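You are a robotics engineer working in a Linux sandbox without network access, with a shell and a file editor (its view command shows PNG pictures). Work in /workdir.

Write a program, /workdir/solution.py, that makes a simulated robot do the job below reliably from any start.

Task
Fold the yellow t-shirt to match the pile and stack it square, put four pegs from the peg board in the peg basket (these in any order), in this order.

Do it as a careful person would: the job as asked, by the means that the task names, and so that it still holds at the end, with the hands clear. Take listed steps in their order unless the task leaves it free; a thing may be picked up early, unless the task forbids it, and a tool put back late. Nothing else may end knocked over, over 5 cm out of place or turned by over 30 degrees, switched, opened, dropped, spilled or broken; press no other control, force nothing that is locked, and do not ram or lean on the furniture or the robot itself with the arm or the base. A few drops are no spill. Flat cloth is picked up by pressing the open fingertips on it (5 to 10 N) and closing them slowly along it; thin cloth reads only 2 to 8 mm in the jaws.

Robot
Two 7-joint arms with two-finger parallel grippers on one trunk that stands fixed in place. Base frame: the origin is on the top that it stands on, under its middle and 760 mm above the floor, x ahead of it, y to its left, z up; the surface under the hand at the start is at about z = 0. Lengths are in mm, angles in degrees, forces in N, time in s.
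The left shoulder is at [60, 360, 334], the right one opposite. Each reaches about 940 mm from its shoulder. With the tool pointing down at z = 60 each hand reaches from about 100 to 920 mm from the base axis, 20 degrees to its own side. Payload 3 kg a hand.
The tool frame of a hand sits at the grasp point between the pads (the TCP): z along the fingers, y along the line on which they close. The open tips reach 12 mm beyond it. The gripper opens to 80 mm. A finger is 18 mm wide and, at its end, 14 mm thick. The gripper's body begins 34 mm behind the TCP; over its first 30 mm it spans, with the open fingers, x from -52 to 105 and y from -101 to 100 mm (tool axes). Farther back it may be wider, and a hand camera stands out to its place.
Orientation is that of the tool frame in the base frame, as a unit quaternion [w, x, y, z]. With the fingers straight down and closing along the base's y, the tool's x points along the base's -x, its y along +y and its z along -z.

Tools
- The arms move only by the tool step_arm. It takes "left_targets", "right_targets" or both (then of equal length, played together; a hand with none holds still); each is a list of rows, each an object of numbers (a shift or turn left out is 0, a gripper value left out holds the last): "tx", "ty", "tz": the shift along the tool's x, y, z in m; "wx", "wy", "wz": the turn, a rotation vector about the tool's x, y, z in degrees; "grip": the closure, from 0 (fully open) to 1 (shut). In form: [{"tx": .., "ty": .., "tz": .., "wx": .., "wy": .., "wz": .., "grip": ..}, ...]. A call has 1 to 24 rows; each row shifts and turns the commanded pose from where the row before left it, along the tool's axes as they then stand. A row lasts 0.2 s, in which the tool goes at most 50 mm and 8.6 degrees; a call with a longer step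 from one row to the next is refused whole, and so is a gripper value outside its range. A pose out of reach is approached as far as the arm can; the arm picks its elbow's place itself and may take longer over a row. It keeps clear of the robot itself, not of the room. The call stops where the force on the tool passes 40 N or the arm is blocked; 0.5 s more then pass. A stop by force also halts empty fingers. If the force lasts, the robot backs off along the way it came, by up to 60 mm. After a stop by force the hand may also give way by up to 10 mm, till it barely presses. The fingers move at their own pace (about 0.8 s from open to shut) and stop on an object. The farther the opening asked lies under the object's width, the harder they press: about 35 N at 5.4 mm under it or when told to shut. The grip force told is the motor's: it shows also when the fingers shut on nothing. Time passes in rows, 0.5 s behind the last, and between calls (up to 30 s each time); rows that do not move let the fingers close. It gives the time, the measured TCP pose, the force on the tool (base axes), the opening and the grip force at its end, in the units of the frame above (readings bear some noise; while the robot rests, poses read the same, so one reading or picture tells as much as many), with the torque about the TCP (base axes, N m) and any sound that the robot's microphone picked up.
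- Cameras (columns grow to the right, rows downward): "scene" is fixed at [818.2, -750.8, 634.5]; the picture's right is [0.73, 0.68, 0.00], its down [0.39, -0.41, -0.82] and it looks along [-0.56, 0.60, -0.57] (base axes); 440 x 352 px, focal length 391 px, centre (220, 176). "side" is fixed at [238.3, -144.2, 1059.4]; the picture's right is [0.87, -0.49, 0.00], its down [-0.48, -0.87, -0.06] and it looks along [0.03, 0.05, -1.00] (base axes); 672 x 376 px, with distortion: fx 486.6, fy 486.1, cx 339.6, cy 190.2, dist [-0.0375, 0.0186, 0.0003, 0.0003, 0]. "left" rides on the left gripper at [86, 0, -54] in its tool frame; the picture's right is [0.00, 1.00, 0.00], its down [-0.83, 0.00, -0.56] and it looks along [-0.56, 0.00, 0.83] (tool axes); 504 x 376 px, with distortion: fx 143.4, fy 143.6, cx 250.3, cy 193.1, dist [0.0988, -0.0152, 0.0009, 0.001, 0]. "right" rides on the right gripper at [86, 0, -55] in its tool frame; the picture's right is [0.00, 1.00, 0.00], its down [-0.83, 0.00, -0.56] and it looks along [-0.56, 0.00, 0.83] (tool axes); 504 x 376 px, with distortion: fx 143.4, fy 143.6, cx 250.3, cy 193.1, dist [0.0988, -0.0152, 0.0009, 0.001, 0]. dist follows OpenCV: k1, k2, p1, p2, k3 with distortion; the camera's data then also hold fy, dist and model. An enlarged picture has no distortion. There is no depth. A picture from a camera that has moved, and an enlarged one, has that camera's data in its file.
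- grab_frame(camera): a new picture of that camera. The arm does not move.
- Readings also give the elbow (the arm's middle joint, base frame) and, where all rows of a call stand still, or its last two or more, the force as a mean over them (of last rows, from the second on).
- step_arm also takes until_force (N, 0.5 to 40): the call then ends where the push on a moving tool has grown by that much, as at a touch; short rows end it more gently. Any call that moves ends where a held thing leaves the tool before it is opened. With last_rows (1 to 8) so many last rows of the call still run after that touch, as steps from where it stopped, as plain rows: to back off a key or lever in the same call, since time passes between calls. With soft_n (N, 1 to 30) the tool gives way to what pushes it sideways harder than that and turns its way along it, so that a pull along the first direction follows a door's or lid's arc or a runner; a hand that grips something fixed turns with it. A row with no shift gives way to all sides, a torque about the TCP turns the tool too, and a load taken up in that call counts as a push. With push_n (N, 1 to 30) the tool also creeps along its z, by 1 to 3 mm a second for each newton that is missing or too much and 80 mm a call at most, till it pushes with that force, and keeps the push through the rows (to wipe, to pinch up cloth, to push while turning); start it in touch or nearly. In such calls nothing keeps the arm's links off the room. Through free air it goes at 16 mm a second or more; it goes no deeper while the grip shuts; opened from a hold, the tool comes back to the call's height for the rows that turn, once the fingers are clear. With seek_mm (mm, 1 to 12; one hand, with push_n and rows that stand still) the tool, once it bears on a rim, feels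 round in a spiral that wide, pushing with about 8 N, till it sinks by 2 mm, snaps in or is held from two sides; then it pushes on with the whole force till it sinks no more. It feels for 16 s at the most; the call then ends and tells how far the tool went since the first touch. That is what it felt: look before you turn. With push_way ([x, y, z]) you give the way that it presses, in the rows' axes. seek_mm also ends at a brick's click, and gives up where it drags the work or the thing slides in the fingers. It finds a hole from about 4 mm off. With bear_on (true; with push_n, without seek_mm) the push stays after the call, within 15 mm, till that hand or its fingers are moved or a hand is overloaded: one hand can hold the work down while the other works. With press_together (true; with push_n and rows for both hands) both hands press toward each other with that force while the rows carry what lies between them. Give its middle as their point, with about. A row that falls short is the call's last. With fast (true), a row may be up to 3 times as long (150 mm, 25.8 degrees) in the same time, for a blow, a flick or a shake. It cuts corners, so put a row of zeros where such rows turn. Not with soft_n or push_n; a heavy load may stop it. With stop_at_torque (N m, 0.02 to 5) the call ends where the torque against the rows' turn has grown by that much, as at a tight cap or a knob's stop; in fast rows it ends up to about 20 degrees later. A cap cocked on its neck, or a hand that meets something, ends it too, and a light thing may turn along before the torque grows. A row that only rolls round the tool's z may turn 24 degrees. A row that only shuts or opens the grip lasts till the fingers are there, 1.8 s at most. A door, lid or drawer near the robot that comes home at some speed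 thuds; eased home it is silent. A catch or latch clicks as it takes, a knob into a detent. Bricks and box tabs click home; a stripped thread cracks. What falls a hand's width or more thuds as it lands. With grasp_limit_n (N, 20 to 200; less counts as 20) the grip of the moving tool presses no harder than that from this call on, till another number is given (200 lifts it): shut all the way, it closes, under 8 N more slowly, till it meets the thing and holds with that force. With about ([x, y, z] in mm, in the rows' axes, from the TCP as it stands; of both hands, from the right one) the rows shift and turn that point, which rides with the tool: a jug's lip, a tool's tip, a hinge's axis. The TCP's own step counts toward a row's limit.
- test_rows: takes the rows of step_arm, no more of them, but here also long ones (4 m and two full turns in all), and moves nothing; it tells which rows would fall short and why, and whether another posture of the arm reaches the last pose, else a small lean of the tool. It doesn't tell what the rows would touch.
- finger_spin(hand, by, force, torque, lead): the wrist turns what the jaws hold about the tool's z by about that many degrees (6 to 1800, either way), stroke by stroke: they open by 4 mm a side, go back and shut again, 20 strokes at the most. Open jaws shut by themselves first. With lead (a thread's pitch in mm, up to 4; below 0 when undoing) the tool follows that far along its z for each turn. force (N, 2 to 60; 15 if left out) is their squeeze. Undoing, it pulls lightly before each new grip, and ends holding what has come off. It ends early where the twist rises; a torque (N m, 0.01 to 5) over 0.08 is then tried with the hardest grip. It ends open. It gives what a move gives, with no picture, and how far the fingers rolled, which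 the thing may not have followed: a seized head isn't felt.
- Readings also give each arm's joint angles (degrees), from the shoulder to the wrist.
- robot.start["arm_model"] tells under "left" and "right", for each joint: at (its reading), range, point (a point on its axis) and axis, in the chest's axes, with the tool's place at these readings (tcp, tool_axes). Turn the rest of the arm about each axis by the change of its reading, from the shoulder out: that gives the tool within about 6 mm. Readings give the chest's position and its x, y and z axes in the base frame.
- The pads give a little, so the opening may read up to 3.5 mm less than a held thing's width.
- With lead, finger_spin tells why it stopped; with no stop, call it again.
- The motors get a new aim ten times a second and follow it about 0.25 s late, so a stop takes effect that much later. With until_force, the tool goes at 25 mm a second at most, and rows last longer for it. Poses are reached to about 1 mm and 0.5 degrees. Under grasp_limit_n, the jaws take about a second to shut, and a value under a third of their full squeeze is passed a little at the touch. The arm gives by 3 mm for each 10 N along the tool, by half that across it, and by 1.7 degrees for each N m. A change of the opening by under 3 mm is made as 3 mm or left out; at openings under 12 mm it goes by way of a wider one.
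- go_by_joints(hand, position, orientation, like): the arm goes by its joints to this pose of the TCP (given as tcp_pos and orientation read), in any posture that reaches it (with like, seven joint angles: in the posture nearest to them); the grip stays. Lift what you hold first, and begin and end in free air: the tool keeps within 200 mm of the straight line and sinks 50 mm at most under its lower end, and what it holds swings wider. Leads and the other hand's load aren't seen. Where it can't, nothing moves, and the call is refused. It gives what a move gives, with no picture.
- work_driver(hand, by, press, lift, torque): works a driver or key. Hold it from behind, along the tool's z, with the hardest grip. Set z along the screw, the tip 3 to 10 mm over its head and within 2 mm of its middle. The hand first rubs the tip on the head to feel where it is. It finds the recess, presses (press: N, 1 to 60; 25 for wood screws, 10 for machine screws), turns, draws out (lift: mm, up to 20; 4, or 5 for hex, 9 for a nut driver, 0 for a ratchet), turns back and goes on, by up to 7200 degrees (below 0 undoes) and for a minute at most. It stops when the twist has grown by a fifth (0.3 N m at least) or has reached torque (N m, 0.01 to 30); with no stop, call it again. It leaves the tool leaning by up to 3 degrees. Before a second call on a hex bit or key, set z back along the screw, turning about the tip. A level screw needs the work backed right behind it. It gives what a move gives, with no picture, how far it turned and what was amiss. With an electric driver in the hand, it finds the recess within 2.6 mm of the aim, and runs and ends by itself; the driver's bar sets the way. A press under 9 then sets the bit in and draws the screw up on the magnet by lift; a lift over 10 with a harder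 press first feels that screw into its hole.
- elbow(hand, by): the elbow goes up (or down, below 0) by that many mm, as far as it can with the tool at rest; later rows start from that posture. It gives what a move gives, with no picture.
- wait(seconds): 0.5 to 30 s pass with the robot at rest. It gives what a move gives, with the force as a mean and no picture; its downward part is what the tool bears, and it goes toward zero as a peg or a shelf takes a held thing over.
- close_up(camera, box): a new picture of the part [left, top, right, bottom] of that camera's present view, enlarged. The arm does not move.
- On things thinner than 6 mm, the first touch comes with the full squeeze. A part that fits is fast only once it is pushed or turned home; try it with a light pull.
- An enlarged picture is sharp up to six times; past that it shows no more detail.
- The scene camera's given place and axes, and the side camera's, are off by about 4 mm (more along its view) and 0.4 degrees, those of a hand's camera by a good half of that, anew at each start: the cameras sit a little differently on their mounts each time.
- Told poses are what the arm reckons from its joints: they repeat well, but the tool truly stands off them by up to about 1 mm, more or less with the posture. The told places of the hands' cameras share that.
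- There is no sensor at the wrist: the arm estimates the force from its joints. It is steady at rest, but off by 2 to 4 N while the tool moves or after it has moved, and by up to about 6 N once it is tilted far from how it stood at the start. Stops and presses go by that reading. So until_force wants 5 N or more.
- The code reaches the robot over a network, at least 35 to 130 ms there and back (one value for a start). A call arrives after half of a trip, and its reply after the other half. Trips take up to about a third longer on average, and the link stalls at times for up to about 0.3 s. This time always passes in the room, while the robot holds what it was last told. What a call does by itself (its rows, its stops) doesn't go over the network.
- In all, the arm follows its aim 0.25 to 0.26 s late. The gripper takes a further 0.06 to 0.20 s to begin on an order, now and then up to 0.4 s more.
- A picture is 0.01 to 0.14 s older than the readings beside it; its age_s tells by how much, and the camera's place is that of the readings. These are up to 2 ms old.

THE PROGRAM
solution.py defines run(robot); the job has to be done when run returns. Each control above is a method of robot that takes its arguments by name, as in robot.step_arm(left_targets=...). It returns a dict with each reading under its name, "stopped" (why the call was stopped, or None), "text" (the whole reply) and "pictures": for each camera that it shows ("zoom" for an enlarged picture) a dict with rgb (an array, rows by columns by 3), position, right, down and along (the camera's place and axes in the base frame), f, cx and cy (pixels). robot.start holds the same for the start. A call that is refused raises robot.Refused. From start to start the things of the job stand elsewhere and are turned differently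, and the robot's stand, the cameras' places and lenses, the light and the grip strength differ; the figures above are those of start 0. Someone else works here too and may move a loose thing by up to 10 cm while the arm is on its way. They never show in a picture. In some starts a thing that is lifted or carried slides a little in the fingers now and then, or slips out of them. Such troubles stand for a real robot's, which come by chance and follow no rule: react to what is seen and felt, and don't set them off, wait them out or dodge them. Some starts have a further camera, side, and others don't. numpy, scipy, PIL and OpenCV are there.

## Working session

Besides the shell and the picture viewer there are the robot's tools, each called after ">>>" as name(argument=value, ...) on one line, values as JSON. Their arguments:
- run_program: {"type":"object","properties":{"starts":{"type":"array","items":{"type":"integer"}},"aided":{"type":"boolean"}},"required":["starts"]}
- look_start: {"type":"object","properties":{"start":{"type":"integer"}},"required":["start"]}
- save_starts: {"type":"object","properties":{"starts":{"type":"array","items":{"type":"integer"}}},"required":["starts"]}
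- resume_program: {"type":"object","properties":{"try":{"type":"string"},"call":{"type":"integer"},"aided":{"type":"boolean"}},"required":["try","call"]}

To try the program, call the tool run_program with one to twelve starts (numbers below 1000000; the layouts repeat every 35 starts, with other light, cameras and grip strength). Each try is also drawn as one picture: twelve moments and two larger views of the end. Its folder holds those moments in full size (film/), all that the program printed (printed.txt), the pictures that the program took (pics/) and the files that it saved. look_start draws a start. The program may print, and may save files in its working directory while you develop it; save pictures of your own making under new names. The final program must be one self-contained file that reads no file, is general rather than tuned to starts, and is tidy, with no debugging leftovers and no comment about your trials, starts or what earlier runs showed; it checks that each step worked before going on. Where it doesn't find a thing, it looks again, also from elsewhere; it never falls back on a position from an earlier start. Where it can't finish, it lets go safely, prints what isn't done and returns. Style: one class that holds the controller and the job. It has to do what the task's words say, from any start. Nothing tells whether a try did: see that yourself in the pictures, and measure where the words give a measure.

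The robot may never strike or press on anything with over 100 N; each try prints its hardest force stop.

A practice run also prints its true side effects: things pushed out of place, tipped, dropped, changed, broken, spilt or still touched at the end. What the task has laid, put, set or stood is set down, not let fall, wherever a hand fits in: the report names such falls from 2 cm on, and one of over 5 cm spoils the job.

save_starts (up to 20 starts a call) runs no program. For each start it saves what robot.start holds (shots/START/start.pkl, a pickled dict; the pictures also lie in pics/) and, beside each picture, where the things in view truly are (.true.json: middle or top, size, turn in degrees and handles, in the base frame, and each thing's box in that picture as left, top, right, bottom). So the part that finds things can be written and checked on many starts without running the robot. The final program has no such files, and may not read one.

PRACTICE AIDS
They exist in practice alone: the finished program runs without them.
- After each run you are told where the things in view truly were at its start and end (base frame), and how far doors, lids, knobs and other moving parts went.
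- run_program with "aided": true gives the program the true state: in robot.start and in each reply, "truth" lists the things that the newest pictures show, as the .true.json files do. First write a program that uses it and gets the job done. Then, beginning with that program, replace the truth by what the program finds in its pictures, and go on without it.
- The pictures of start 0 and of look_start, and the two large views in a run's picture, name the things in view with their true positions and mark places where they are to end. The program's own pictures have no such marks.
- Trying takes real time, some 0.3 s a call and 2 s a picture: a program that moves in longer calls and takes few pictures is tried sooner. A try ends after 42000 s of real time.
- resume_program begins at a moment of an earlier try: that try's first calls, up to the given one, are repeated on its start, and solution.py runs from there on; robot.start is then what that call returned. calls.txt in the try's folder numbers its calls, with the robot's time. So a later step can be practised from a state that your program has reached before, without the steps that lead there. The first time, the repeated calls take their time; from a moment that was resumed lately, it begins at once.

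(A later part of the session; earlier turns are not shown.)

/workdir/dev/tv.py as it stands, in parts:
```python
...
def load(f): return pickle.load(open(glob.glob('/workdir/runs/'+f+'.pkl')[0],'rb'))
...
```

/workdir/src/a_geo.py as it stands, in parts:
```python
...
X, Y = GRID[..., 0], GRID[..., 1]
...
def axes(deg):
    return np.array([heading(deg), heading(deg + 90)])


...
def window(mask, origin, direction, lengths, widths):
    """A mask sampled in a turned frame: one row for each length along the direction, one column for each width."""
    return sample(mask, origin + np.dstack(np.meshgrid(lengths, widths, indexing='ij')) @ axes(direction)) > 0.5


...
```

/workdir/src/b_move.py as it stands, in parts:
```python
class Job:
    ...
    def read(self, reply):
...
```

```bash
cd /workdir; for s in 0 1 2 33 8 15 16 19 24 27 26 9; do echo == $s; awk '/basket \[\[/{exit} {print}' runs/013_start$s/log.txt | grep -E "TROUBLE|keep|strip|stack|MISSED|WEAK|lean" | sed -E 's/\[\[.*\]\] \[[^]]*\]//' | cut -c1-150 | tr '\n' ';' | sed 's/  */ /g'; echo; done
```

```text
== 0
 keep 01_survey 0.2 98.0; keep 02_spread 0.2 98.0; keep 03_hem 0.55 43.0; keep 04_hem 0.58 55.0; keep 05_pile 0.94 28.0; keep 06_flip 0.94 28.0; WEAK ['right']; keep 07_flip 0.73 36.0; strip [356.6, 66.4] 9.4 429.0 168.1; keep 08_strip 0.49 36.0;[2820|131.6] lift_strip 12 L 319 124 484 (-0 4 2) F -1 3 1 w4.2 g8 j-37/-4 R 369 3 483 (1 -0 4) F -1 -0 -0 w1.8 g35 j-29/53; keep 09_hang 0.12 493.0; lean 27.0 low 61.0; keep 10_overL 0.11 489.0; keep 11_over 0.11 489.0; keep 12_down 0.27 122.0; keep 13_stack 0.31 95.0; stack [-17.3, 4.6] -2.0 [215.9, 185.8] edges 24.6 out 22.8 red 2796.0; keep 14_oblique 0.31 95.0; keep 15_final 0.31 95.0;
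== 1
 keep 01_survey 0.2 98.0; keep 02_spread 0.2 98.0; WEAK ['right']; keep 03_hem 0.62 32.0; keep 04_pile 0.95 22.0; keep 05_flip 0.95 22.0; keep 06_flip 0.72 39.0; strip [395.4, -30.7] -3.2 423.7 149.7; TROUBLE the folded strip has the wrong size fold_shirt>lift_strip;
== 2
 keep 01_survey 0.2 98.0; keep 02_spread 0.2 98.0; keep 03_hem 0.64 44.0; keep 04_hem 0.59 53.0; keep 05_pile 0.96 22.0; keep 06_flip 0.96 22.0; keep 07_flip 0.76 32.0; WEAK ['right']; strip [394.8, -22.5] -7.2 424.3 166.4; keep 08_strip 0.48 39.0;[2666|144.9] lift_strip 12 L 398 39 483 (1 3 4) F 1 2 -2 w3.5 g26 j30/129 R 384 -88 483 (2 1 4) F 0 0 -1 w3.5 g26 j-25/13; keep 09_hang 0.09 486.0; lean 21.0 low 52.9; keep 10_overL 0.07 487.0; keep 11_over 0.07 487.0; keep 12_down 0.23 108.0; keep 13_stack 0.26 96.0; stack [-15.1, -5.0] 1.5 [223.6, 158.7] edges 20.6 out 22.4 red 3208.0; keep 14_oblique 0.26 96.0; keep 15_final 0.26 96.0;
== 33
 keep 01_survey 0.2 97.0; keep 02_spread 0.2 97.0; TROUBLE an arm fell short of its goal open_out>shake>spread>hoist>pinch>go>play; keep 03_spread 0.2 97.0; keep 04_hem 0.3 45.0; keep 05_hem 0.65 51.0; keep 06_hem 0.56 44.0; keep 07_pile 0.97 26.0; keep 08_flip 0.97 26.0; keep 09_flip 0.7 33.0; strip [382.4, -58.7] -8.6 427.1 152.6; TROUBLE the folded strip has the wrong size fold_shirt>lift_strip;
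== 8
 keep 01_survey 0.2 98.0; keep 02_spread 0.2 98.0; keep 03_hem 0.63 44.0; keep 04_hem 0.55 53.0; keep 05_pile 0.89 28.0; keep 06_flip 0.89 28.0; keep 07_flip 0.7 33.0; strip [392.2, 3.1] -4.1 411.1 169.0; keep 08_strip 0.46 37.0;[2608|132.7] lift_strip 12 L 555 57 93 (-180 12 394) F -1 -1 0 w2.4 g36 j42/51 R 563 -75 89 (-178 13 398) F 0 -0 -3 w0.0 g26 j27/7; TROUBLE stopped in row 3 (right hand): the held thing left the tool; the commanded pose is now the measured one fold_shirt>lift_strip>go>play;
== 15
 keep 01_survey 0.2 98.0; keep 02_spread 0.2 98.0; WEAK ['right']; keep 03_hem 0.63 34.0; WEAK ['left']; TROUBLE stopped in row 2 (right hand): the force on the tool passed its limit at 49 N (the readings are from after the stop); the commanded pose i; keep 04_spread 0.64 33.0; keep 05_hem 0.65 30.0; TROUBLE stopped in row 5 (right hand): the force on the tool passed its limit at 54 N (the readings are from after the stop); the commanded pose i; keep 06_spread 0.65 30.0; keep 07_hem 0.65 31.0; keep 08_pile 0.94 34.0; keep 09_flip 0.94 34.0; keep 10_flip 0.69 36.0; WEAK ['right']; strip [407.6, -8.0] 0.74 424.8 161.0; TROUBLE the folded strip has the wrong size fold_shirt>lift_strip;
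== 16
 keep 01_survey 0.2 98.0; keep 02_spread 0.2 98.0; keep 03_hem 0.63 39.0; keep 04_hem 0.64 43.0; keep 05_pile 0.98 27.0; keep 06_flip 0.98 27.0; keep 07_flip 0.7 32.0; strip [393.8, -32.2] -1.62 434.6 153.4; TROUBLE the folded strip has the wrong size fold_shirt>lift_strip;
== 19
 keep 01_survey 0.2 98.0; keep 02_spread 0.2 98.0; keep 03_hem 0.57 44.0; keep 04_hem 0.57 50.0; keep 05_pile 0.94 24.0; keep 06_flip 0.94 24.0; WEAK ['left']; keep 07_flip 0.68 31.0; strip [382.3, -34.3] -9.8 427.3 166.7; keep 08_strip 0.48 36.0;[2508|136.5] lift_strip 12 L 399 30 483 (1 -1 4) F 2 -1 -1 w3.4 g21 j30/127 R 360 -99 485 (-1 2 2) F 2 -1 -3 w2.9 g21 j-30/16; keep 09_hang 0.1 490.0; lean 15.0 low 44.8; keep 10_overL 0.1 485.0; keep 11_over 0.1 485.0; keep 12_down 0.24 105.0; keep 13_stack 0.27 104.0; stack [-26.0, -11.5] 3.0 [191.1, 179.1] edges 47.3 out 8.6 red 3020.0; keep 14_oblique 0.27 104.0; keep 15_final 0.27 104.0;
== 24
 keep 01_survey 0.2 98.0; keep 02_spread 0.2 98.0; keep 03_hem 0.59 36.0; keep 04_pile 0.89 21.0; keep 05_flip 0.89 21.0; keep 06_flip 0.68 39.0; strip [358.3, -29.9] 9.9 405.3 166.0; keep 07_strip 0.43 35.0; WEAK ['left'];[2445|109.6] lift_strip 13 L 382 42 203 (-139 -24 284) F 1 -1 -0 w3.1 g7 j-4/7 R 501 -70 207 (-137 -25 280) F 1 -1 0 w3.9 g8 j31/79; TROUBLE an arm fell short of its goal fold_shirt>lift_strip>go>play;
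== 27
 keep 01_survey 0.2 98.0; keep 02_spread 0.2 98.0; keep 03_hem 0.69 28.0; keep 04_hem 0.63 48.0; keep 05_pile 0.96 21.0; keep 06_flip 0.96 21.0; keep 07_flip 0.76 35.0; strip [388.8, -26.8] -7.2 430.7 161.6; TROUBLE the folded strip has the wrong size fold_shirt>lift_strip;
== 26
 keep 01_survey 0.2 97.0; keep 02_spread 0.2 97.0; WEAK ['right']; TROUBLE stopped in row 14 (right hand): the force on the tool passed its limit at 54 N (the readings are from after the stop); the commanded pose ; keep 03_spread 0.5 77.0; TROUBLE something is in the way of a hand open_out>shake>spread>hoist>pinch; keep 04_spread 0.5 77.0; keep 05_spread 0.58 61.0; TROUBLE something is in the way of a hand open_out>shake>spread>hoist>pinch; keep 06_spread 0.58 61.0; TROUBLE something is in the way of a hand open_out>shake>spread>hoist>pinch; keep 07_spread 0.58 61.0; WEAK ['left']; keep 08_spread 0.63 50.0; WEAK ['right']; keep 09_hem 0.66 58.0; keep 10_hem 0.9 41.0; WEAK ['left', 'right']; TROUBLE the shirt does not come open fold_shirt>open_out;
== 9
 keep 01_survey 0.2 97.0; keep 02_spread 0.2 97.0; WEAK ['left']; keep 03_hem 0.65 51.0; WEAK ['left']; keep 04_pile 0.89 36.0; keep 05_flip 0.89 36.0; keep 06_flip 0.66 46.0; strip [350.4, 17.9] -5.8 415.0 159.6; TROUBLE the folded strip has the wrong size fold_shirt>lift_strip;
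```

```bash
cd /workdir; cat mo2.py; python3 mo2.py 013 0.62 'flip|strip' 0 1 2 33 8 15 2>&1 | tail -3; ls runs/013_start1 runs/013_start1/pics | head -60
```

```text
import sys,glob,cv2,numpy as np,os
# usage: mo2.py run scale pattern starts...   one row a start
run,sc,pat=sys.argv[1],float(sys.argv[2]),sys.argv[3].split(','); rows=[]
for s in sys.argv[4:]:
    ims=[]
    for f in sorted(glob.glob(f'runs/{run}_start{s}/[0-9]*.jpg')):
        n=os.path.basename(f)[:-4]
        if not any(n[3:].startswith(p) for p in pat): continue
        im=cv2.imread(f); im=cv2.resize(im,None,fx=sc*320/im.shape[0],fy=sc*320/im.shape[0],interpolation=cv2.INTER_AREA); cv2.putText(im,f'{s} {n}',(3,12),0,.45,(0,255,0),1); ims.append(im)
    if ims: rows.append(np.hstack(ims))
w=max(r.shape[1] for r in rows)
cv2.imwrite('tmp/o.jpg',np.vstack([cv2.copyMakeBorder(r,0,0,0,w-r.shape[1],0) for r in rows]))
  File "/workdir/mo2.py", line 11, in <module>
    w=max(r.shape[1] for r in rows)
ValueError: max() iterable argument is empty
runs/013_start1:
01_survey.jpg
01_survey.pkl
02_spread.jpg
02_spread.pkl
03_hem.jpg
03_hem.pkl
04_pile.jpg
04_pile.pkl
05_flip.jpg
05_flip.pkl
06_flip.jpg
06_flip.pkl
07_pegs.jpg
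07_pegs.pkl
08_close.jpg
08_close.pkl
09_recheck.jpg
09_recheck.pkl
10_pegs.jpg
10_pegs.pkl
11_close.jpg
11_close.pkl
12_recheck.jpg
12_recheck.pkl
13_pegs.jpg
13_pegs.pkl
14_close.jpg
14_close.pkl
15_pegs.jpg
15_pegs.pkl
16_close.jpg
16_close.pkl
17_recheck.jpg
17_recheck.pkl
18_pegs.jpg
18_pegs.pkl
19_close.jpg
19_close.pkl
20_close.jpg
20_close.pkl
21_recheck.jpg
21_recheck.pkl
calls.txt
film
film.png
joints.txt
log.txt
pics
printed.txt
solution.py

runs/013_start1/pics:
000_left.json
000_left.png
000_right.json
000_right.png
000_scene.json
000_scene.png
000_side.json
```

```bash
cd /workdir; python3 mo2.py 013 1.25 flip,strip 0 2 8 19; cp tmp/o.jpg tmp/o1.jpg; python3 mo2.py 013 1.0 hang,over,down,stack,oblique,final 0 2 19; python3 - <<'E'
import cv2
im=cv2.imread('/workdir/tmp/o.jpg'); print(im.shape)
E
ls runs/013_start1/pics | wc -l
```

```text
(960, 2768, 3)
58
```

View /workdir/tmp/o1.jpg

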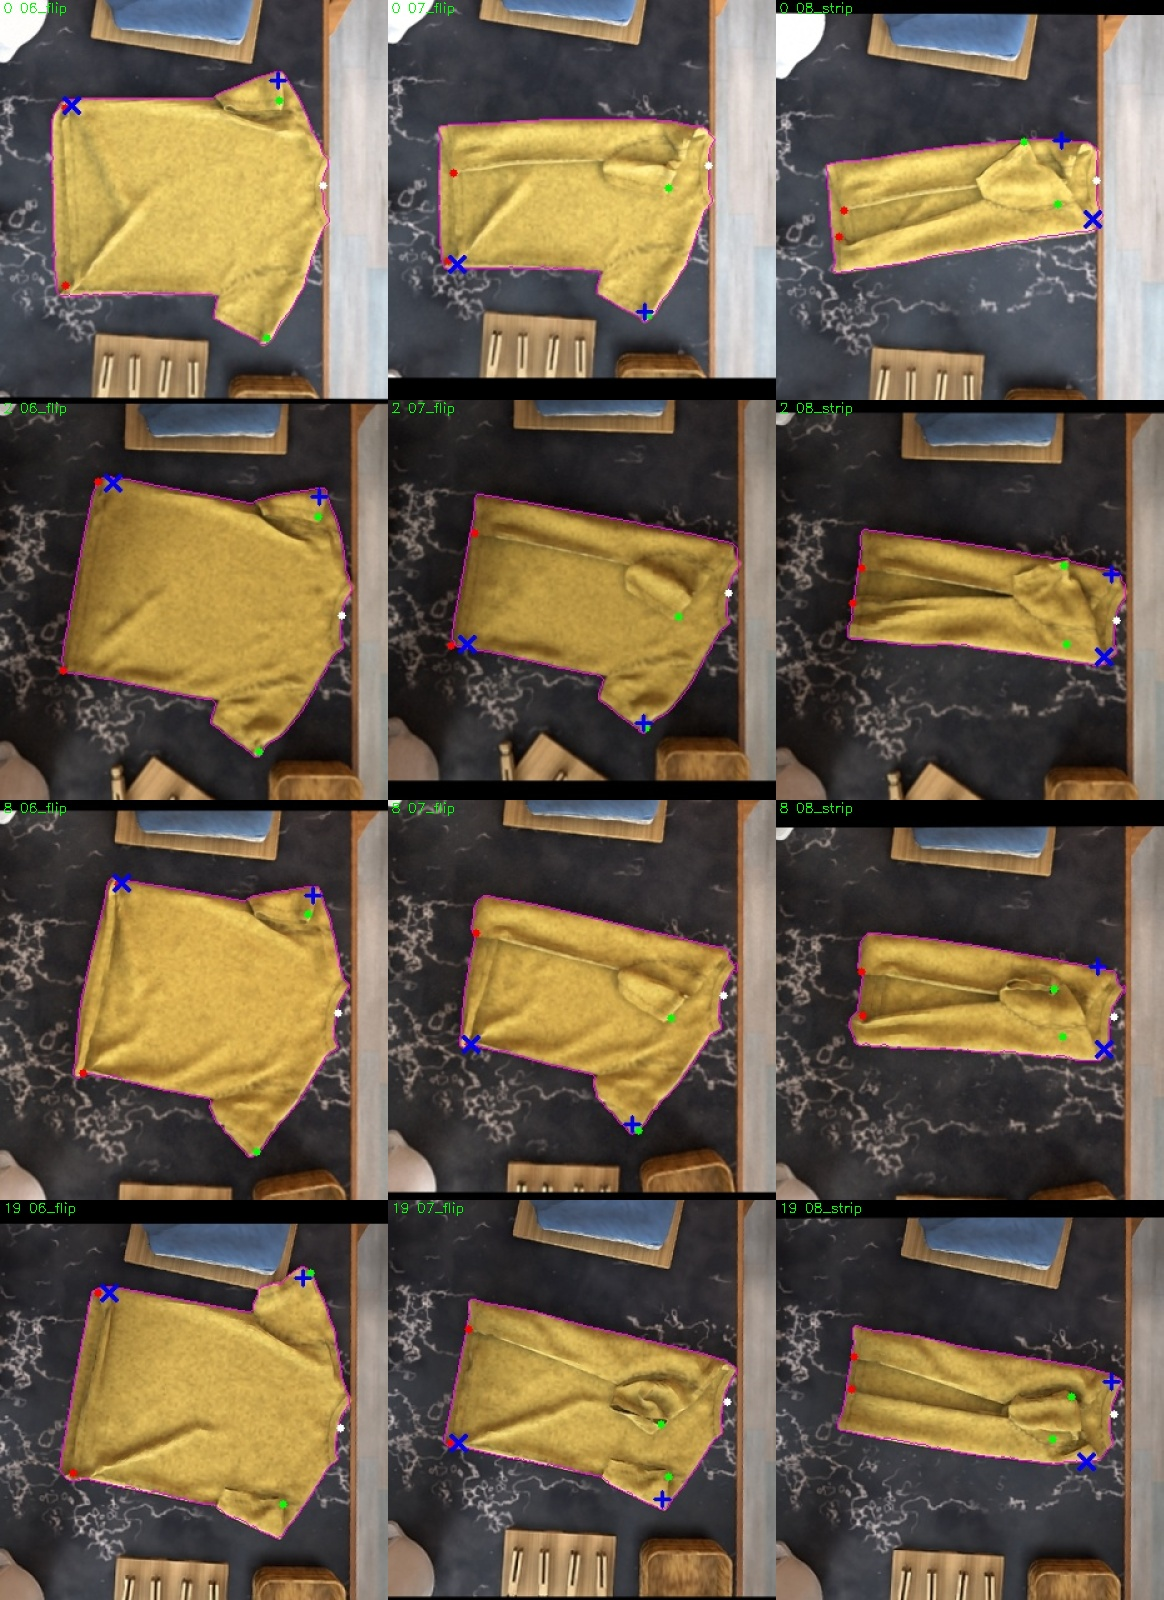

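View /workdir/tmp/o.jpg

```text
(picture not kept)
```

```bash
cd /workdir; cat > tmp/t7.py <<'E'
import sys,glob,pickle,re,ast,json,numpy as np,cv2
exec(open('/workdir/src/a_geo.py').read())
run=sys.argv[1]
def M(d): return np.unpackbits(d['mask'])[:X.size].reshape(X.shape)>0
for s in sys.argv[2:]:
    fs=sorted(glob.glob(f'runs/{run}_start{s}/*_flip.pkl')+glob.glob(f'runs/{run}_start{s}/*_strip.pkl'))
    if not fs: continue
    log=open(f'runs/{run}_start{s}/log.txt').read().split('_pile ')[0]
    sh=ast.literal_eval(re.findall(r"look red .*?(\{'hem.*?\})",log)[-1]); hem,way=np.array(sh['hem']),sh['way']
    print('==',s,{k:sh[k] for k in ('way','length','width','skew')})
    for f in fs:
        d=pickle.load(open(f,'rb')); m=M(d); t=[t for t in d['truth'] if t['name'].startswith('yellow')][0]
        W=np.arange(-280,281,2.); V=[15,100,200,300,350,385]
        w=window(m,hem,way,np.array(V,float),W)
        F=lambda p:((np.array(p[:2])-hem)@axes(way).T).round().astype(int).tolist()
        print(' ',f[-12:-4],'L',[int(W[r].max()) if r.any() else 0 for r in w],'R',[int(W[r].min()) if r.any() else 0 for r in w],'neck',F(t['neck']),'corn',[F(p) for p in t['own_corners']],'marks',[F(p) for p in d['marks']])
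E
python3 tmp/t7.py 013 0 1 2 33 8 15 16 19 24 27 9 | sed 's/, /,/g'; awk '/05_pile/{p=1} /13_stack/{exit} p' runs/013_start2/log.txt | cut -c1-210
```

```text
== 0 {'way': 0.92,'length': 433.9,'width': 314.0,'skew': 4}
  /06_flip L [150,156,154,174,190,172] R [-158,-158,-160,-224,-232,-178] neck [433,10] corn [[18,-143],[22,143],[365,148],[339,-230]] marks [[364,180],[33,145]]
  /07_flip L [84,86,88,88,84,80] R [-148,-148,-152,-222,-206,-156] neck [430,11] corn [[12,-133],[20,6],[365,-25],[330,-227]] marks [[323,-221],[25,-141]]
  08_strip L [80,88,100,110,110,108] R [-98,-88,-68,-52,-44,-40] neck [431,42] corn [[16,-40],[24,2],[367,6],[316,107]] marks [[375,108],[423,-18]]
== 1 {'way': -7.7,'length': 426.1,'width': 320.0,'skew': 8}
  /05_flip L [156,158,156,178,194,186] R [-162,-162,-164,-228,-214,-160] neck [424,-2] corn [[4,-158],[13,156],[377,165],[341,-237]] marks [[367,187],[27,148]]
  /06_flip L [96,86,78,68,66,64] R [-154,-156,-162,-226,-204,-156] neck [425,-4] corn [[3,-152],[7,32],[375,7],[340,-236]] marks [[326,-225],[23,-146]]
== 2 {'way': -10.2,'length': 431.1,'width': 320.0,'skew': 8}
  /06_flip L [156,158,158,180,196,168] R [-162,-162,-164,-226,-218,-172] neck [429,6] corn [[7,-161],[7,147],[365,154],[338,-232]] marks [[359,186],[32,150]]
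  /07_flip L [90,90,90,90,88,88] R [-156,-156,-160,-224,-212,-166] neck [428,6] corn [[6,-156],[10,29],[355,-46],[336,-232]] marks [[330,-224],[31,-149]]
  08_strip L [82,84,88,90,88,88] R [-96,-88,-72,-68,-70,-68] neck [425,8] corn [[6,-37],[11,20],[354,-42],[329,82]] marks [[406,81],[416,-51]]
== 33 {'way': -8.6,'length': 424.8,'width': 318.0,'skew': 12}
  /08_flip L [154,156,156,224,214,168] R [-160,-162,-166,-224,-218,-162] neck [423,-5] corn [[-2,-150],[10,152],[344,235],[319,-212]] marks [[329,228],[22,147]]
  /09_flip L [90,84,78,72,68,68] R [-148,-152,-158,-224,-200,-142] neck [422,-4] corn [[-8,-140],[10,27],[337,-49],[311,-210]] marks [[319,-205],[11,-140]]
== 8 {'way': -10.1,'length': 403.9,'width': 320.0,'skew': 8}
  /06_flip L [158,158,156,188,182,112] R [-168,-162,-164,-242,-176,-104] neck [404,6] corn [[21,-159],[23,148],[330,154],[316,-236]] marks [[332,185],[28,151]]
  /07_flip L [94,94,88,84,80,80] R [-148,-150,-156,-238,-156,-84] neck [402,5] corn [[14,-144],[-6,34],[325,-45],[307,-234]] marks [[294,-225],[18,-144]]
  08_strip L [90,96,98,98,96,96] R [-90,-82,-68,-60,-54,-50] neck [401,23] corn [[6,-44],[-9,25],[327,-22],[300,52]] marks [[362,99],[395,-31]]
== 15 {'way': -4.3,'length': 428.2,'width': 322.0,'skew': 6}
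  /09_flip L [158,160,158,196,194,170] R [-160,-162,-164,-208,-190,-164] neck [421,2] corn [[2,-164],[7,155],[312,162],[298,-177]] marks [[354,178],[31,152]]
  /10_flip L [84,86,80,74,72,68] R [-148,-152,-156,-204,-178,-150] neck [421,-1] corn [[-3,-152],[4,12],[344,33],[294,-176]] marks [[304,-189],[18,-142]]
== 16 {'way': -8.6,'length': 438.2,'width': 316.0,'skew': 2}
  /06_flip L [152,158,158,228,240,184] R [-158,-156,-160,-226,-236,-172] neck [435,2] corn [[29,-142],[17,140],[347,237],[345,-241]] marks [[337,232],[40,151]]
  /07_flip L [96,84,76,70,70,66] R [-148,-150,-154,-228,-218,-156] neck [432,2] corn [[22,-133],[9,28],[340,-64],[337,-239]] marks [[326,-228],[29,-140]]
== 19 {'way': -10.8,'length': 428.3,'width': 312.0,'skew': 0}
  /06_flip L [152,156,156,220,220,166] R [-160,-158,-156,-172,-186,-160] neck [431,3] corn [[24,-149],[9,142],[337,237],[364,-135]] marks [[328,227],[27,145]]
  /07_flip L [86,86,78,74,72,68] R [-154,-152,-152,-170,-184,-148] neck [429,2] corn [[7,-146],[0,39],[332,-55],[360,-135]] marks [[357,-172],[18,-144]]
  08_strip L [72,76,74,76,78,76] R [-94,-92,-94,-86,-82,-72] neck [426,14] corn [[5,-28],[-2,26],[336,-44],[354,27]] marks [[412,63],[395,-70]]
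== 24 {'way': 9.4,'length': 408.0,'width': 298.0,'skew': -6}
  /05_flip L [134,150,156,176,190,122] R [-138,-146,-154,-240,-176,-112] neck [406,-4] corn [[-22,-133],[1,121],[364,143],[303,-239]] marks [[349,177],[31,127]]
  /06_flip L [106,98,78,46,36,28] R [-136,-146,-154,-236,-172,-110] neck [404,-45] corn [[-22,-132],[6,68],[351,-25],[303,-240]] marks [[289,-226],[1,-125]]
  07_strip L [106,94,76,84,40,32] R [-74,-78,-74,-74,-74,-78] neck [402,-39] corn [[-20,-54],[1,66],[349,-12],[293,91]] marks [[287,72],[388,-59]]
== 27 {'way': -9.2,'length': 432.7,'width': 318.0,'skew': 6}
  /06_flip L [150,158,158,178,194,174] R [-158,-160,-164,-230,-228,-170] neck [432,-1] corn [[14,-158],[13,142],[366,145],[337,-238]] marks [[363,184],[27,142]]
  /07_flip L [92,92,92,90,90,86] R [-148,-152,-158,-228,-216,-160] neck [431,0] corn [[7,-148],[11,26],[368,-29],[330,-236]] marks [[323,-222],[24,-141]]
== 9 {'way': -1.34,'length': 412.8,'width': 316.0,'skew': 14}
  /05_flip L [160,154,152,186,200,134] R [-154,-162,-164,-208,-176,-132] neck [411,-3] corn [[11,-150],[2,157],[353,181],[288,-188]] marks [[347,184],[15,150]]
  /06_flip L [88,82,72,56,52,46] R [-146,-156,-166,-210,-176,-134] neck [414,-20] corn [[7,-142],[1,22],[348,2],[281,-191]] marks [[296,-195],[34,-142]]
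    keep 05_pile [[161.0, -149.0, 10.0], [216.0, 154.0, 17.0], [569.0, 98.0, 18.0], [474.0, -278.0, 11.0]] [606.0, -60.0, 3.0] 0.96 22.0
    keep 06_flip [[161.0, -149.0, 10.0], [216.0, 154.0, 17.0], [569.0, 98.0, 18.0], [474.0, -278.0, 11.0]] [606.0, -60.0, 3.0] 0.96 22.0
[1554| 74.2] pinch 7 L 570 132 140 (-0 -2 -0) F 1 0 -1 w30.2 g0 j19/-1 R 241 152 140 (-1 0 0) F -2 0 -0 w30.2 g0 j17/21
[1557| 75.2] pinch 2 L 570 131 72 (-0 -1 0) F 1 2 0 w30.2 g0 j27/-3 R 240 153 72 (1 -1 0) F -1 -1 0 w30.2 g0 j26/18
[1579| 77.8] pinch {'until_force': 5} 10 L 568 130 22 (1 -0 0) F 2 -0 1 w30.2 g0 j34/-3 R 241 152 22 (-1 1 0) F 1 1 1 w30.2 g0 j33/15
[1734| 84.2] pinch {'push_n': 7} 5 L 569 130 17 (-1 -0 5) F -0 1 7 w4.2 g9 j35/-3 R 242 152 15 (-0 -1 7) F 0 -0 7 w2.3 g26 j34/14
[1828| 87.7] flip 11 L 538 -43 26 (-0 -1 4) F -0 2 2 w3.8 g9 j45/-1 R 223 49 27 (1 1 3) F -1 0 0 w2.2 g26 j27/-6
[1850| 88.6] flip 1 L 538 -42 26 (-0 -1 0) F 0 2 1 w13.8 g0 j45/-1 R 223 49 27 (0 -0 0) F -1 0 -0 w14.2 g0 j27/-6
[1875| 89.6] flip 2 L 530 -77 30 (1 0 0) F 1 3 0 w13.9 g1 j47/0 R 216 15 31 (-0 0 -0) F -1 1 -2 w14.2 g0 j25/-9
[1906| 95.3] clear 12 L 340 -55 560 (0 -2 0) F 1 2 -1 w39.8 g0 j1/23 R 400 -399 340 (0 -1 -0) F -2 -1 0 w40.2 g0 j57/132
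[1927|101.3] clear joints right R 400 -400 340 (0 -0 0) F -1 0 -1 w40.2 g0 j-37/0
    keep 07_flip [[161.0, -144.0, 9.0], [198.0, 37.0, 10.0], [524.0, -98.0, 8.0], [473.0, -277.0, 11.0]] [605.0, -59.0, 3.0] 0.76 32.0
[1933|103.6] pinch 6 L 186 -141 140 (1 -1 -0) F 2 2 -1 w29.8 g0 j14/29 R 468 -268 141 (-0 -0 -1) F -1 0 1 w30.2 g0 j0/11
[1936|104.6] pinch 2 L 187 -142 72 (-0 -0 0) F 1 2 0 w29.8 g0 j24/22 R 468 -268 72 (-1 -0 0) F -0 0 1 w30.2 g0 j12/8
[1954|107.2] pinch {'until_force': 5} 10 L 187 -142 22 (0 0 0) F 2 2 2 w29.8 g0 j31/17 R 468 -268 22 (-1 0 -0) F -1 1 -0 w30.2 g0 j21/4
[2081|113.7] pinch {'push_n': 7} 5 R 469 -268 14 (-0 -1 8) F -2 -0 7 w4.2 g6 j23/3 L 187 -143 15 (-0 0 7) F 1 1 5 w2.3 g26 j32/16
    WEAK ['right']
[2100|114.8] pinch 2 R 469 -268 15 (0 0 -0) F -2 -0 5 w3.2 g26 j23/3
[2213|118.9] flip 14 L 206 -40 28 (-0 0 2) F -0 4 2 w2.3 g26 j27/13 R 514 -22 27 (-0 0 3) F -2 1 2 w3.2 g26 j39/6
[2377|124.5] flip 1 L 206 -40 28 (-0 -0 0) F 1 4 1 w14.4 g0 j27/13 R 514 -22 27 (0 -0 0) F -2 1 2 w14.0 g0 j39/6
[2413|125.5] flip 2 L 211 -5 31 (1 -1 0) F 1 1 0 w14.4 g0 j25/12 R 519 13 31 (0 0 0) F -2 0 0 w14.2 g0 j42/7
[2455|129.2] clear 12 L 339 -61 561 (1 3 -1) F 0 2 -1 w40.4 g0 j-3/134 R 399 -400 339 (1 -0 1) F -1 0 -1 w40.2 g0 j-38/-8
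[2471|134.0] clear joints left L 340 -59 560 (0 1 0) F 1 2 -1 w40.4 g0 j2/12
    strip [394.8, -22.5] -7.2 424.3 166.4
    keep 08_strip [[182.0, -27.0, 19.0], [197.0, 28.0, 11.0], [524.0, -94.0, 7.0], [521.0, 33.0, 30.0]] [603.0, -57.0, 2.0] 0.48 39.0
[2482|137.7] pinch 6 L 598 18 141 (-2 -0 -1) F -0 1 -0 w40.4 g0 j32/27 R 585 -114 140 (-1 1 -0) F 0 -0 0 w40.2 g0 j21/6
[2496|139.1] pinch 4 L 596 18 26 (1 -0 -0) F 1 2 1 w40.4 g0 j45/22 R 583 -113 26 (1 0 0) F -0 -0 -1 w40.2 g0 j35/4
[2564|141.3] pinch {'push_n': 7} 5 L 597 17 16 (-1 1 10) F 0 1 7 w3.6 g26 j46/21 R 584 -112 16 (-1 -1 10) F -1 -0 7 w3.8 g26 j37/4
[2666|144.9] lift_strip 12 L 398 39 483 (1 3 4) F 1 2 -2 w3.5 g26 j30/129 R 384 -88 483 (2 1 4) F 0 0 -1 w3.5 g26 j-25/13
    keep 09_hang [[345.0, -42.0, 67.0], [345.0, 20.0, 75.0], [383.0, -81.0, 412.0], [299.0, -16.0, 369.0]] [406.0, -38.0, 464.0] 0.09 486.0
    lean 21.0 low 52.9
[2750|147.9] lay_on_pile 12 L 378 370 484 (0 0 -2) F 1 0 1 w3.5 g26 j70/141 R 376 243 482 (1 -1 -0) F -2 -0 0 w3.5 g26 j27/29
    keep 10_overL [[350.0, 292.0, 65.0], [329.0, 356.0, 74.0], [374.0, 251.0, 407.0], [343.0, 222.0, 337.0]] [394.0, 294.0, 464.0] 0.07 487.0
    keep 11_over [[355.0, 294.0, 65.0], [327.0, 357.0, 75.0], [374.0, 252.0, 407.0], [343.0, 222.0, 337.0]] [394.0, 294.0, 464.0] 0.07 487.0
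[2990|154.1] lay_on_pile 20 L 308 372 104 (-0 -1 1) F 2 2 0 w3.4 g26 j45/93 R 306 242 105 (1 1 -0) F -1 0 0 w3.4 g26 j44/32
    keep 12_down [[339.0, 291.0, 58.0], [338.0, 345.0, 58.0], [337.0, 252.0, 74.0], [397.0, 209.0, 60.0]] [317.0, 294.0, 85.0] 0.23 108.0
[3131|159.8] lay_on_pile 1 L 308 372 104 (-0 0 0) F 2 2 -0 w16.4 g0 j45/93 R 306 242 105 (0 0 0) F -2 0 1 w16.5 g0 j44/32
[3159|161.1] lay_on_pile 2 L 286 371 104 (-0 0 1) F -0 1 -1 w16.4 g0 j37/100 R 285 243 105 (0 -0 -0) F -3 -0 1 w16.4 g0 j43/33
[3192|163.0] lay_on_pile 6 L 413 370 282 (0 0 -0) F 1 1 -0 w16.4 g0 j52/126 R 413 241 282 (-1 0 0) F -1 1 -0 w16.4 g0 j32/28
[3200|165.2] clear 8 L 374 296 480 (0 -1 -0) F 2 1 -0 w40.4 g0 j47/152 R 402 -400 338 (-2 -0 2) F -1 1 0 w40.4 g0 j-37/-4
[3216|170.4] clear joints left L 374 296 480 (0 -1 0) F 1 3 0 w40.4 g0 j-40/0
```

```bash
cd /workdir; python3 - <<'E'
import pickle,cv2,numpy as np
ims=[]
for s in (0,2,19):
    d=pickle.load(open(f'runs/013_start{s}/13_stack.pkl','rb')); im=d['pic']['rgb'][:,:,::-1]; h,w=im.shape[:2]; print(im.shape)
    im=im[h//2-int(h*.36):h//2+int(h*.36), w//2-int(w*.3):w//2+int(w*.3)]
    ims.append(cv2.resize(im,(int(520*im.shape[1]/im.shape[0]),520)))
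cv2.imwrite('tmp/o.jpg',np.hstack(ims))
E
grep -n -A16 "def flip" dev/e8.py dev/e7.py | cut -c1-250 | head -60; ls runs/009_start27 | head -40
```

```text
(376, 504, 3)
(376, 504, 3)
(376, 504, 3)
dev/e7.py:198:    def flips(s, m):
dev/e7.py-199-        o, a, L = s.frame(); ev = heading(a); f = 93; roll = 20*(s.path == 'R')
dev/e7.py-200-        for own in HANDS:
dev/e7.py-201-            e = heading(a+90)*SIDE[own]; other = OTHER[own]; ring = outline(m); U, V = (ring-o) @ e, (ring-o) @ ev
dev/e7.py-202-            hem = ring[np.argmax(U-V)]+ev*16-e*6
dev/e7.py-203-            tip = ring[np.argmax(np.where((V > 230) & (V < 380), U+0.3*V, 0))]-e*10
dev/e7.py-204-            spots = {other: (hem, a-SIDE[other]*180), own: (tip, a)}
dev/e7.py-205-            s.keep(*s.last, marks=[hem, tip]); s.pinch(spots, gap=30)
dev/e7.py-206-            P = {h: s.tcp(h)[:2] for h in HANDS}; run = {h: 2*((P[h]-o) @ e-f)-14 for h in HANDS}; legs = []
dev/e7.py-207-            for t in np.radians([30, 60, 90, 125, 155, 180]):
dev/e7.py-208-                legs.append(dict({h: dict(pos=at(P[h]-e*run[h]*(1-np.cos(t))/2, 18+12*t/np.pi+0.42*run[h]*np.sin(t)), lean=e*roll*min(t/2, 1)) for h in HANDS}, speed=160))
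dev/e7.py-209-            s.go(*legs); s.let_go(14)
dev/e7.py-210-            s.go(dict({h: dict(pos=s.tcp(h)-at(e*35, -4), lean=s.lean[h]) for h in HANDS}, speed=100))
dev/e7.py-211-            m = s.look('side', 12)
dev/e7.py-212-        c, a, L, W = rectangle(m, a); ev, eu = heading(a), heading(a+90); s.note('strip', c, a, L, W); ring = outline(m); U, V = (ring-c) @ eu, (ring-c) @ ev
dev/e7.py-213-        s.toe = 0
dev/e7.py-214-        if s.gap == 40:
01_survey.jpg
01_survey.pkl
02_c0.jpg
02_c0.pkl
03_c1.jpg
03_c1.pkl
04_c2.jpg
04_c2.pkl
05_side.jpg
05_side.pkl
06_side.jpg
06_side.pkl
07_pile.jpg
07_pile.pkl
08_hang.jpg
08_hang.pkl
09_carry.jpg
09_carry.pkl
10_stack.jpg
10_stack.pkl
11_stack.jpg
11_stack.pkl
calls.txt
film
film.png
joints.txt
log.txt
pics
printed.txt
solution.py
```

View /workdir/tmp/o.jpg

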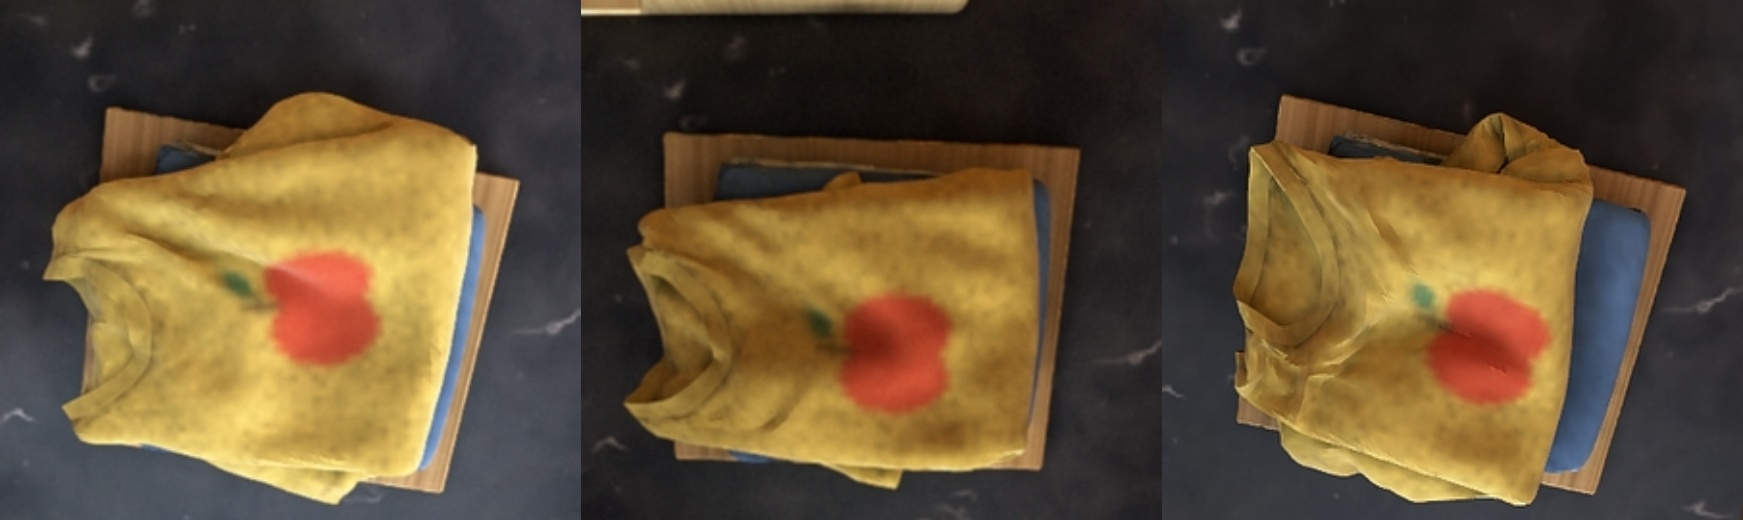

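```bash
cd /workdir; ls -d runs/009*; sed -n 212,284p dev/e7.py | cut -c1-260; python3 mo2.py 009 0.8 side,hang,carry,stack $(ls -d runs/009* | sed 's/.*start//'); python3 -c "
import cv2; print(cv2.imread('tmp/o.jpg').shape)"
```

```text
runs/009_start0
runs/009_start1
runs/009_start15
runs/009_start16
runs/009_start18
runs/009_start19
runs/009_start2
runs/009_start24
runs/009_start25
runs/009_start27
runs/009_start3
runs/009_start8
        c, a, L, W = rectangle(m, a); ev, eu = heading(a), heading(a+90); s.note('strip', c, a, L, W); ring = outline(m); U, V = (ring-c) @ eu, (ring-c) @ ev
        s.toe = 0
        if s.gap == 40:
            spots = {h: (ring[np.argmax(SIDE[h]*U-V)]+ev*9-eu*SIDE[h]*16, a-SIDE[h]*90) for h in HANDS}
            line = c+ev*(L/2-226); s.keep(*s.last, marks=[p for p, _ in spots.values()]); s.pinch(spots, z=28, gap=36)
            P = {h: s.tcp(h)[:2] for h in HANDS}; run = 2*((line-(P['left']+P['right'])/2) @ ev)-30
            s.go(*[dict({h: dict(pos=at(P[h]+ev*run*(1-np.cos(t))/2, 20+25*t/np.pi+0.40*run*np.sin(t)), lean=-ev*30*min(t/2, 1)) for h in HANDS}, speed=200) for t in np.radians([30, 60, 90, 125, 155, 180])])
            s.let_go(16); s.go(dict({h: dict(pos=s.tcp(h)+at(ev*35, 6), lean=s.lean[h]) for h in HANDS}, speed=100))
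            pile = s.pile(); m = s.look('packet', 18); c, a, L, W = rectangle(m, a); ev, eu = heading(a), heading(a+90); s.note('packet', c, a, L, W)
            spots = {h: (c-ev*(L/2-12)+eu*SIDE[h]*max(W/2-20, 64), a-SIDE[h]*90) for h in HANDS}
            s.keep(*s.last, marks=[p for p, _ in spots.values()]); s.pinch(spots, z=36, gap=50)
            s.carry(pile, 220, 14, 120)
        else:
            spots = {h: (ring[np.argmax(SIDE[h]*U+V)]-ev*12-eu*SIDE[h]*14, a-SIDE[h]*90) for h in HANDS}
            s.keep(*s.last, marks=[p for p, _ in spots.values()]); C, A, PL, PW = s.pile(); s.clear(left=s.view('left'), right=s.park('right')); s.pinch(spots, z=30, gap=40)
            c, a, d = s.span(); d = max(d, 128); e = heading(A); top = 52; near = C-e*PL/2; c1 = c-ev*200
            s.go(s.line(c-ev*40, a, d, 170, speed=200), s.line(c1, a, d, top+435, speed=250)); s.zoom('hang', [*c1, 260])
            s.go(s.line((near+e*90+c1)/2, (a+A+90)/2, d, top+440, speed=200), s.line(near+e*25, A+90, d, top+430, speed=150)); s.zoom('carry', [*near, 260])
            s.go(s.line(near+e*40, A+90, d, top+395, speed=120), s.line(near+e*235, A+90, d, top+225, speed=200), s.line(near+e*215, A+90, d, top+195, speed=150),
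                 s.line(near+e*70, A+90, d, top+90, speed=200), s.line(near+e*22, A+90, d, top+42, e*10, speed=120))
            s.let_go(36); s.pile('stack')
    def pile(s, name='pile'):
        s.clear(left=s.view('left', 380, 300, 480), right=s.park('right'))
        pic = s.photo('left', s.area(160, 600, 200, 330)); im, seen = flatten(pic, 48 if name == 'pile' else 68); warm, blue, hue = s.tones(im, seen)
        m = ndi.binary_fill_holes(parts(grow(grow(blue if name == 'pile' else warm & (hue > .62), -4), 4))[0]); r = rectangle(m, 5, 40); t = s.thing('folded blue')
        s.note(name, *r, t); s.keep(name, pic, im, m)
        if name == 'stack':
            s.clear(left=s.view('left'), right=s.park('right')); s.zoom('stack', [*r[0], 60], 150); s.note(s.thing('yellow'))
        return r[0], r[1], 222, 180
    def rehearse(s):
        C, A, PL, PW = s.pile(); e = heading(A); n = heading(A+90)
        def pose(h, k, z, th): return (at(C+e*(k-110)+n*SIDE[h]*70, z), attitude(A-SIDE[h]*90, -e*th), None)
        def to(k, z, th):
            T = {}
            for h in HANDS:
                q, Q, _ = pose(h, k, z, th); p, R = s.pose[h]; rv = Rot.from_matrix(R.T @ Q).as_rotvec()
                T[h] = [(p+(q-p)*t, R @ Rot.from_rotvec(rv*t).as_matrix(), None) for t in np.linspace(0, 1, 9)[1:]]
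            try: s.play(T)
            except Trouble as x: pass
            s.note('PROBE', k, z, th, [round(norm(s.tcp(h)-pose(h, k, z, th)[0])) for h in HANDS], [round(norm(s.lean[h]+e*th)) for h in HANDS], s.reading['left_joint angles'])
        s.toe = 0; s.clear(**s.line((380, 0), 90, 150, 470))
        to(50, 480, 0); to(240, 280, 0)
        for th, z in ((40, 135), (30, 120), (20, 110), (10, 100)):
            to(120, 190, th*.6); to(12, z, th); to(-13, z, th)
        to(200, 250, 0); s.clear(left=s.view('left'), right=s.park('right'))
    def grips(s, k0):
        m = s.look('c0'); s.ends = None; p, q = s.order(*s.choose(m)); a = wrap(angle(p-q), 90); spots = dict(left=(p, a-180), right=(q, a)); g = .5
        for k in range(3):
            v = (k+k0) % 4; s.note('VARIANT', v)
            s.travel({h: dict(pos=s.above(h, p), yaw=yaw, grip=g) for h, (p, yaw) in spots.items()})
            aims = {h: reachable(h, at(p, 20), (0, 0), heading(yaw)) for h, (p, yaw) in spots.items()}
            down = lambda z, **k: dict({h: dict(pos=at(spots[h][0], z), lean=aims[h]) for h in aims}, **k); shut = {h: dict(grip=1) for h in HANDS}
            try:
                if v == 2: s.go(down(50, speed=250), down(24, speed=100), down(14, speed=30), shut)
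                else:
                    s.go(down(50, speed=250), down(22, speed=80))
                    if v == 1: s.play({h: [(*s.pose[h], g)]*5 for h in aims}, push_n=7); s.go(shut)
                    else: s.play({h: [(*s.pose[h], x) for x in (g, g, g, g, 1.0)] for h in aims}, push_n=7, **({'grasp_limit_n': 30} if v == 3 else {}))
                low = lambda: min(s.reading[h+'_grip_force'] for h in HANDS) < 15
                if low(): s.note('again'); s.go(shut)
                s.go(down(70, speed=150))
                if low(): s.note('.97'); s.go({h: dict(grip=.98) for h in HANDS}, shut)
                if low(): s.note('limit'); s.go(shut, grasp_limit_n=60)
                s.go(down(35, speed=150), {h: dict(grip=g) for h in HANDS}, grasp_limit_n=200)
            except Trouble as x: s.note('TROUBLE', str(x)); s.let_go(40)
    def run(s):
        st = KEY[round(s.robot.start['left_tcp_pos'][0]*10), round(s.robot.start['right_tcp_pos'][0]*10)]
        s.survey(); s.rehearse(); s.grips([0, 9, 24, 26, 31, 16, 4, 21, 30, 23, 2, 15].index(st))
def run(robot):
    j = Job(robot)
    try: j.run()
    except Exception:
        import traceback; j.note(traceback.format_exc()); print('crash')
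(2304, 1704, 3)
```

View /workdir/tmp/o.jpg

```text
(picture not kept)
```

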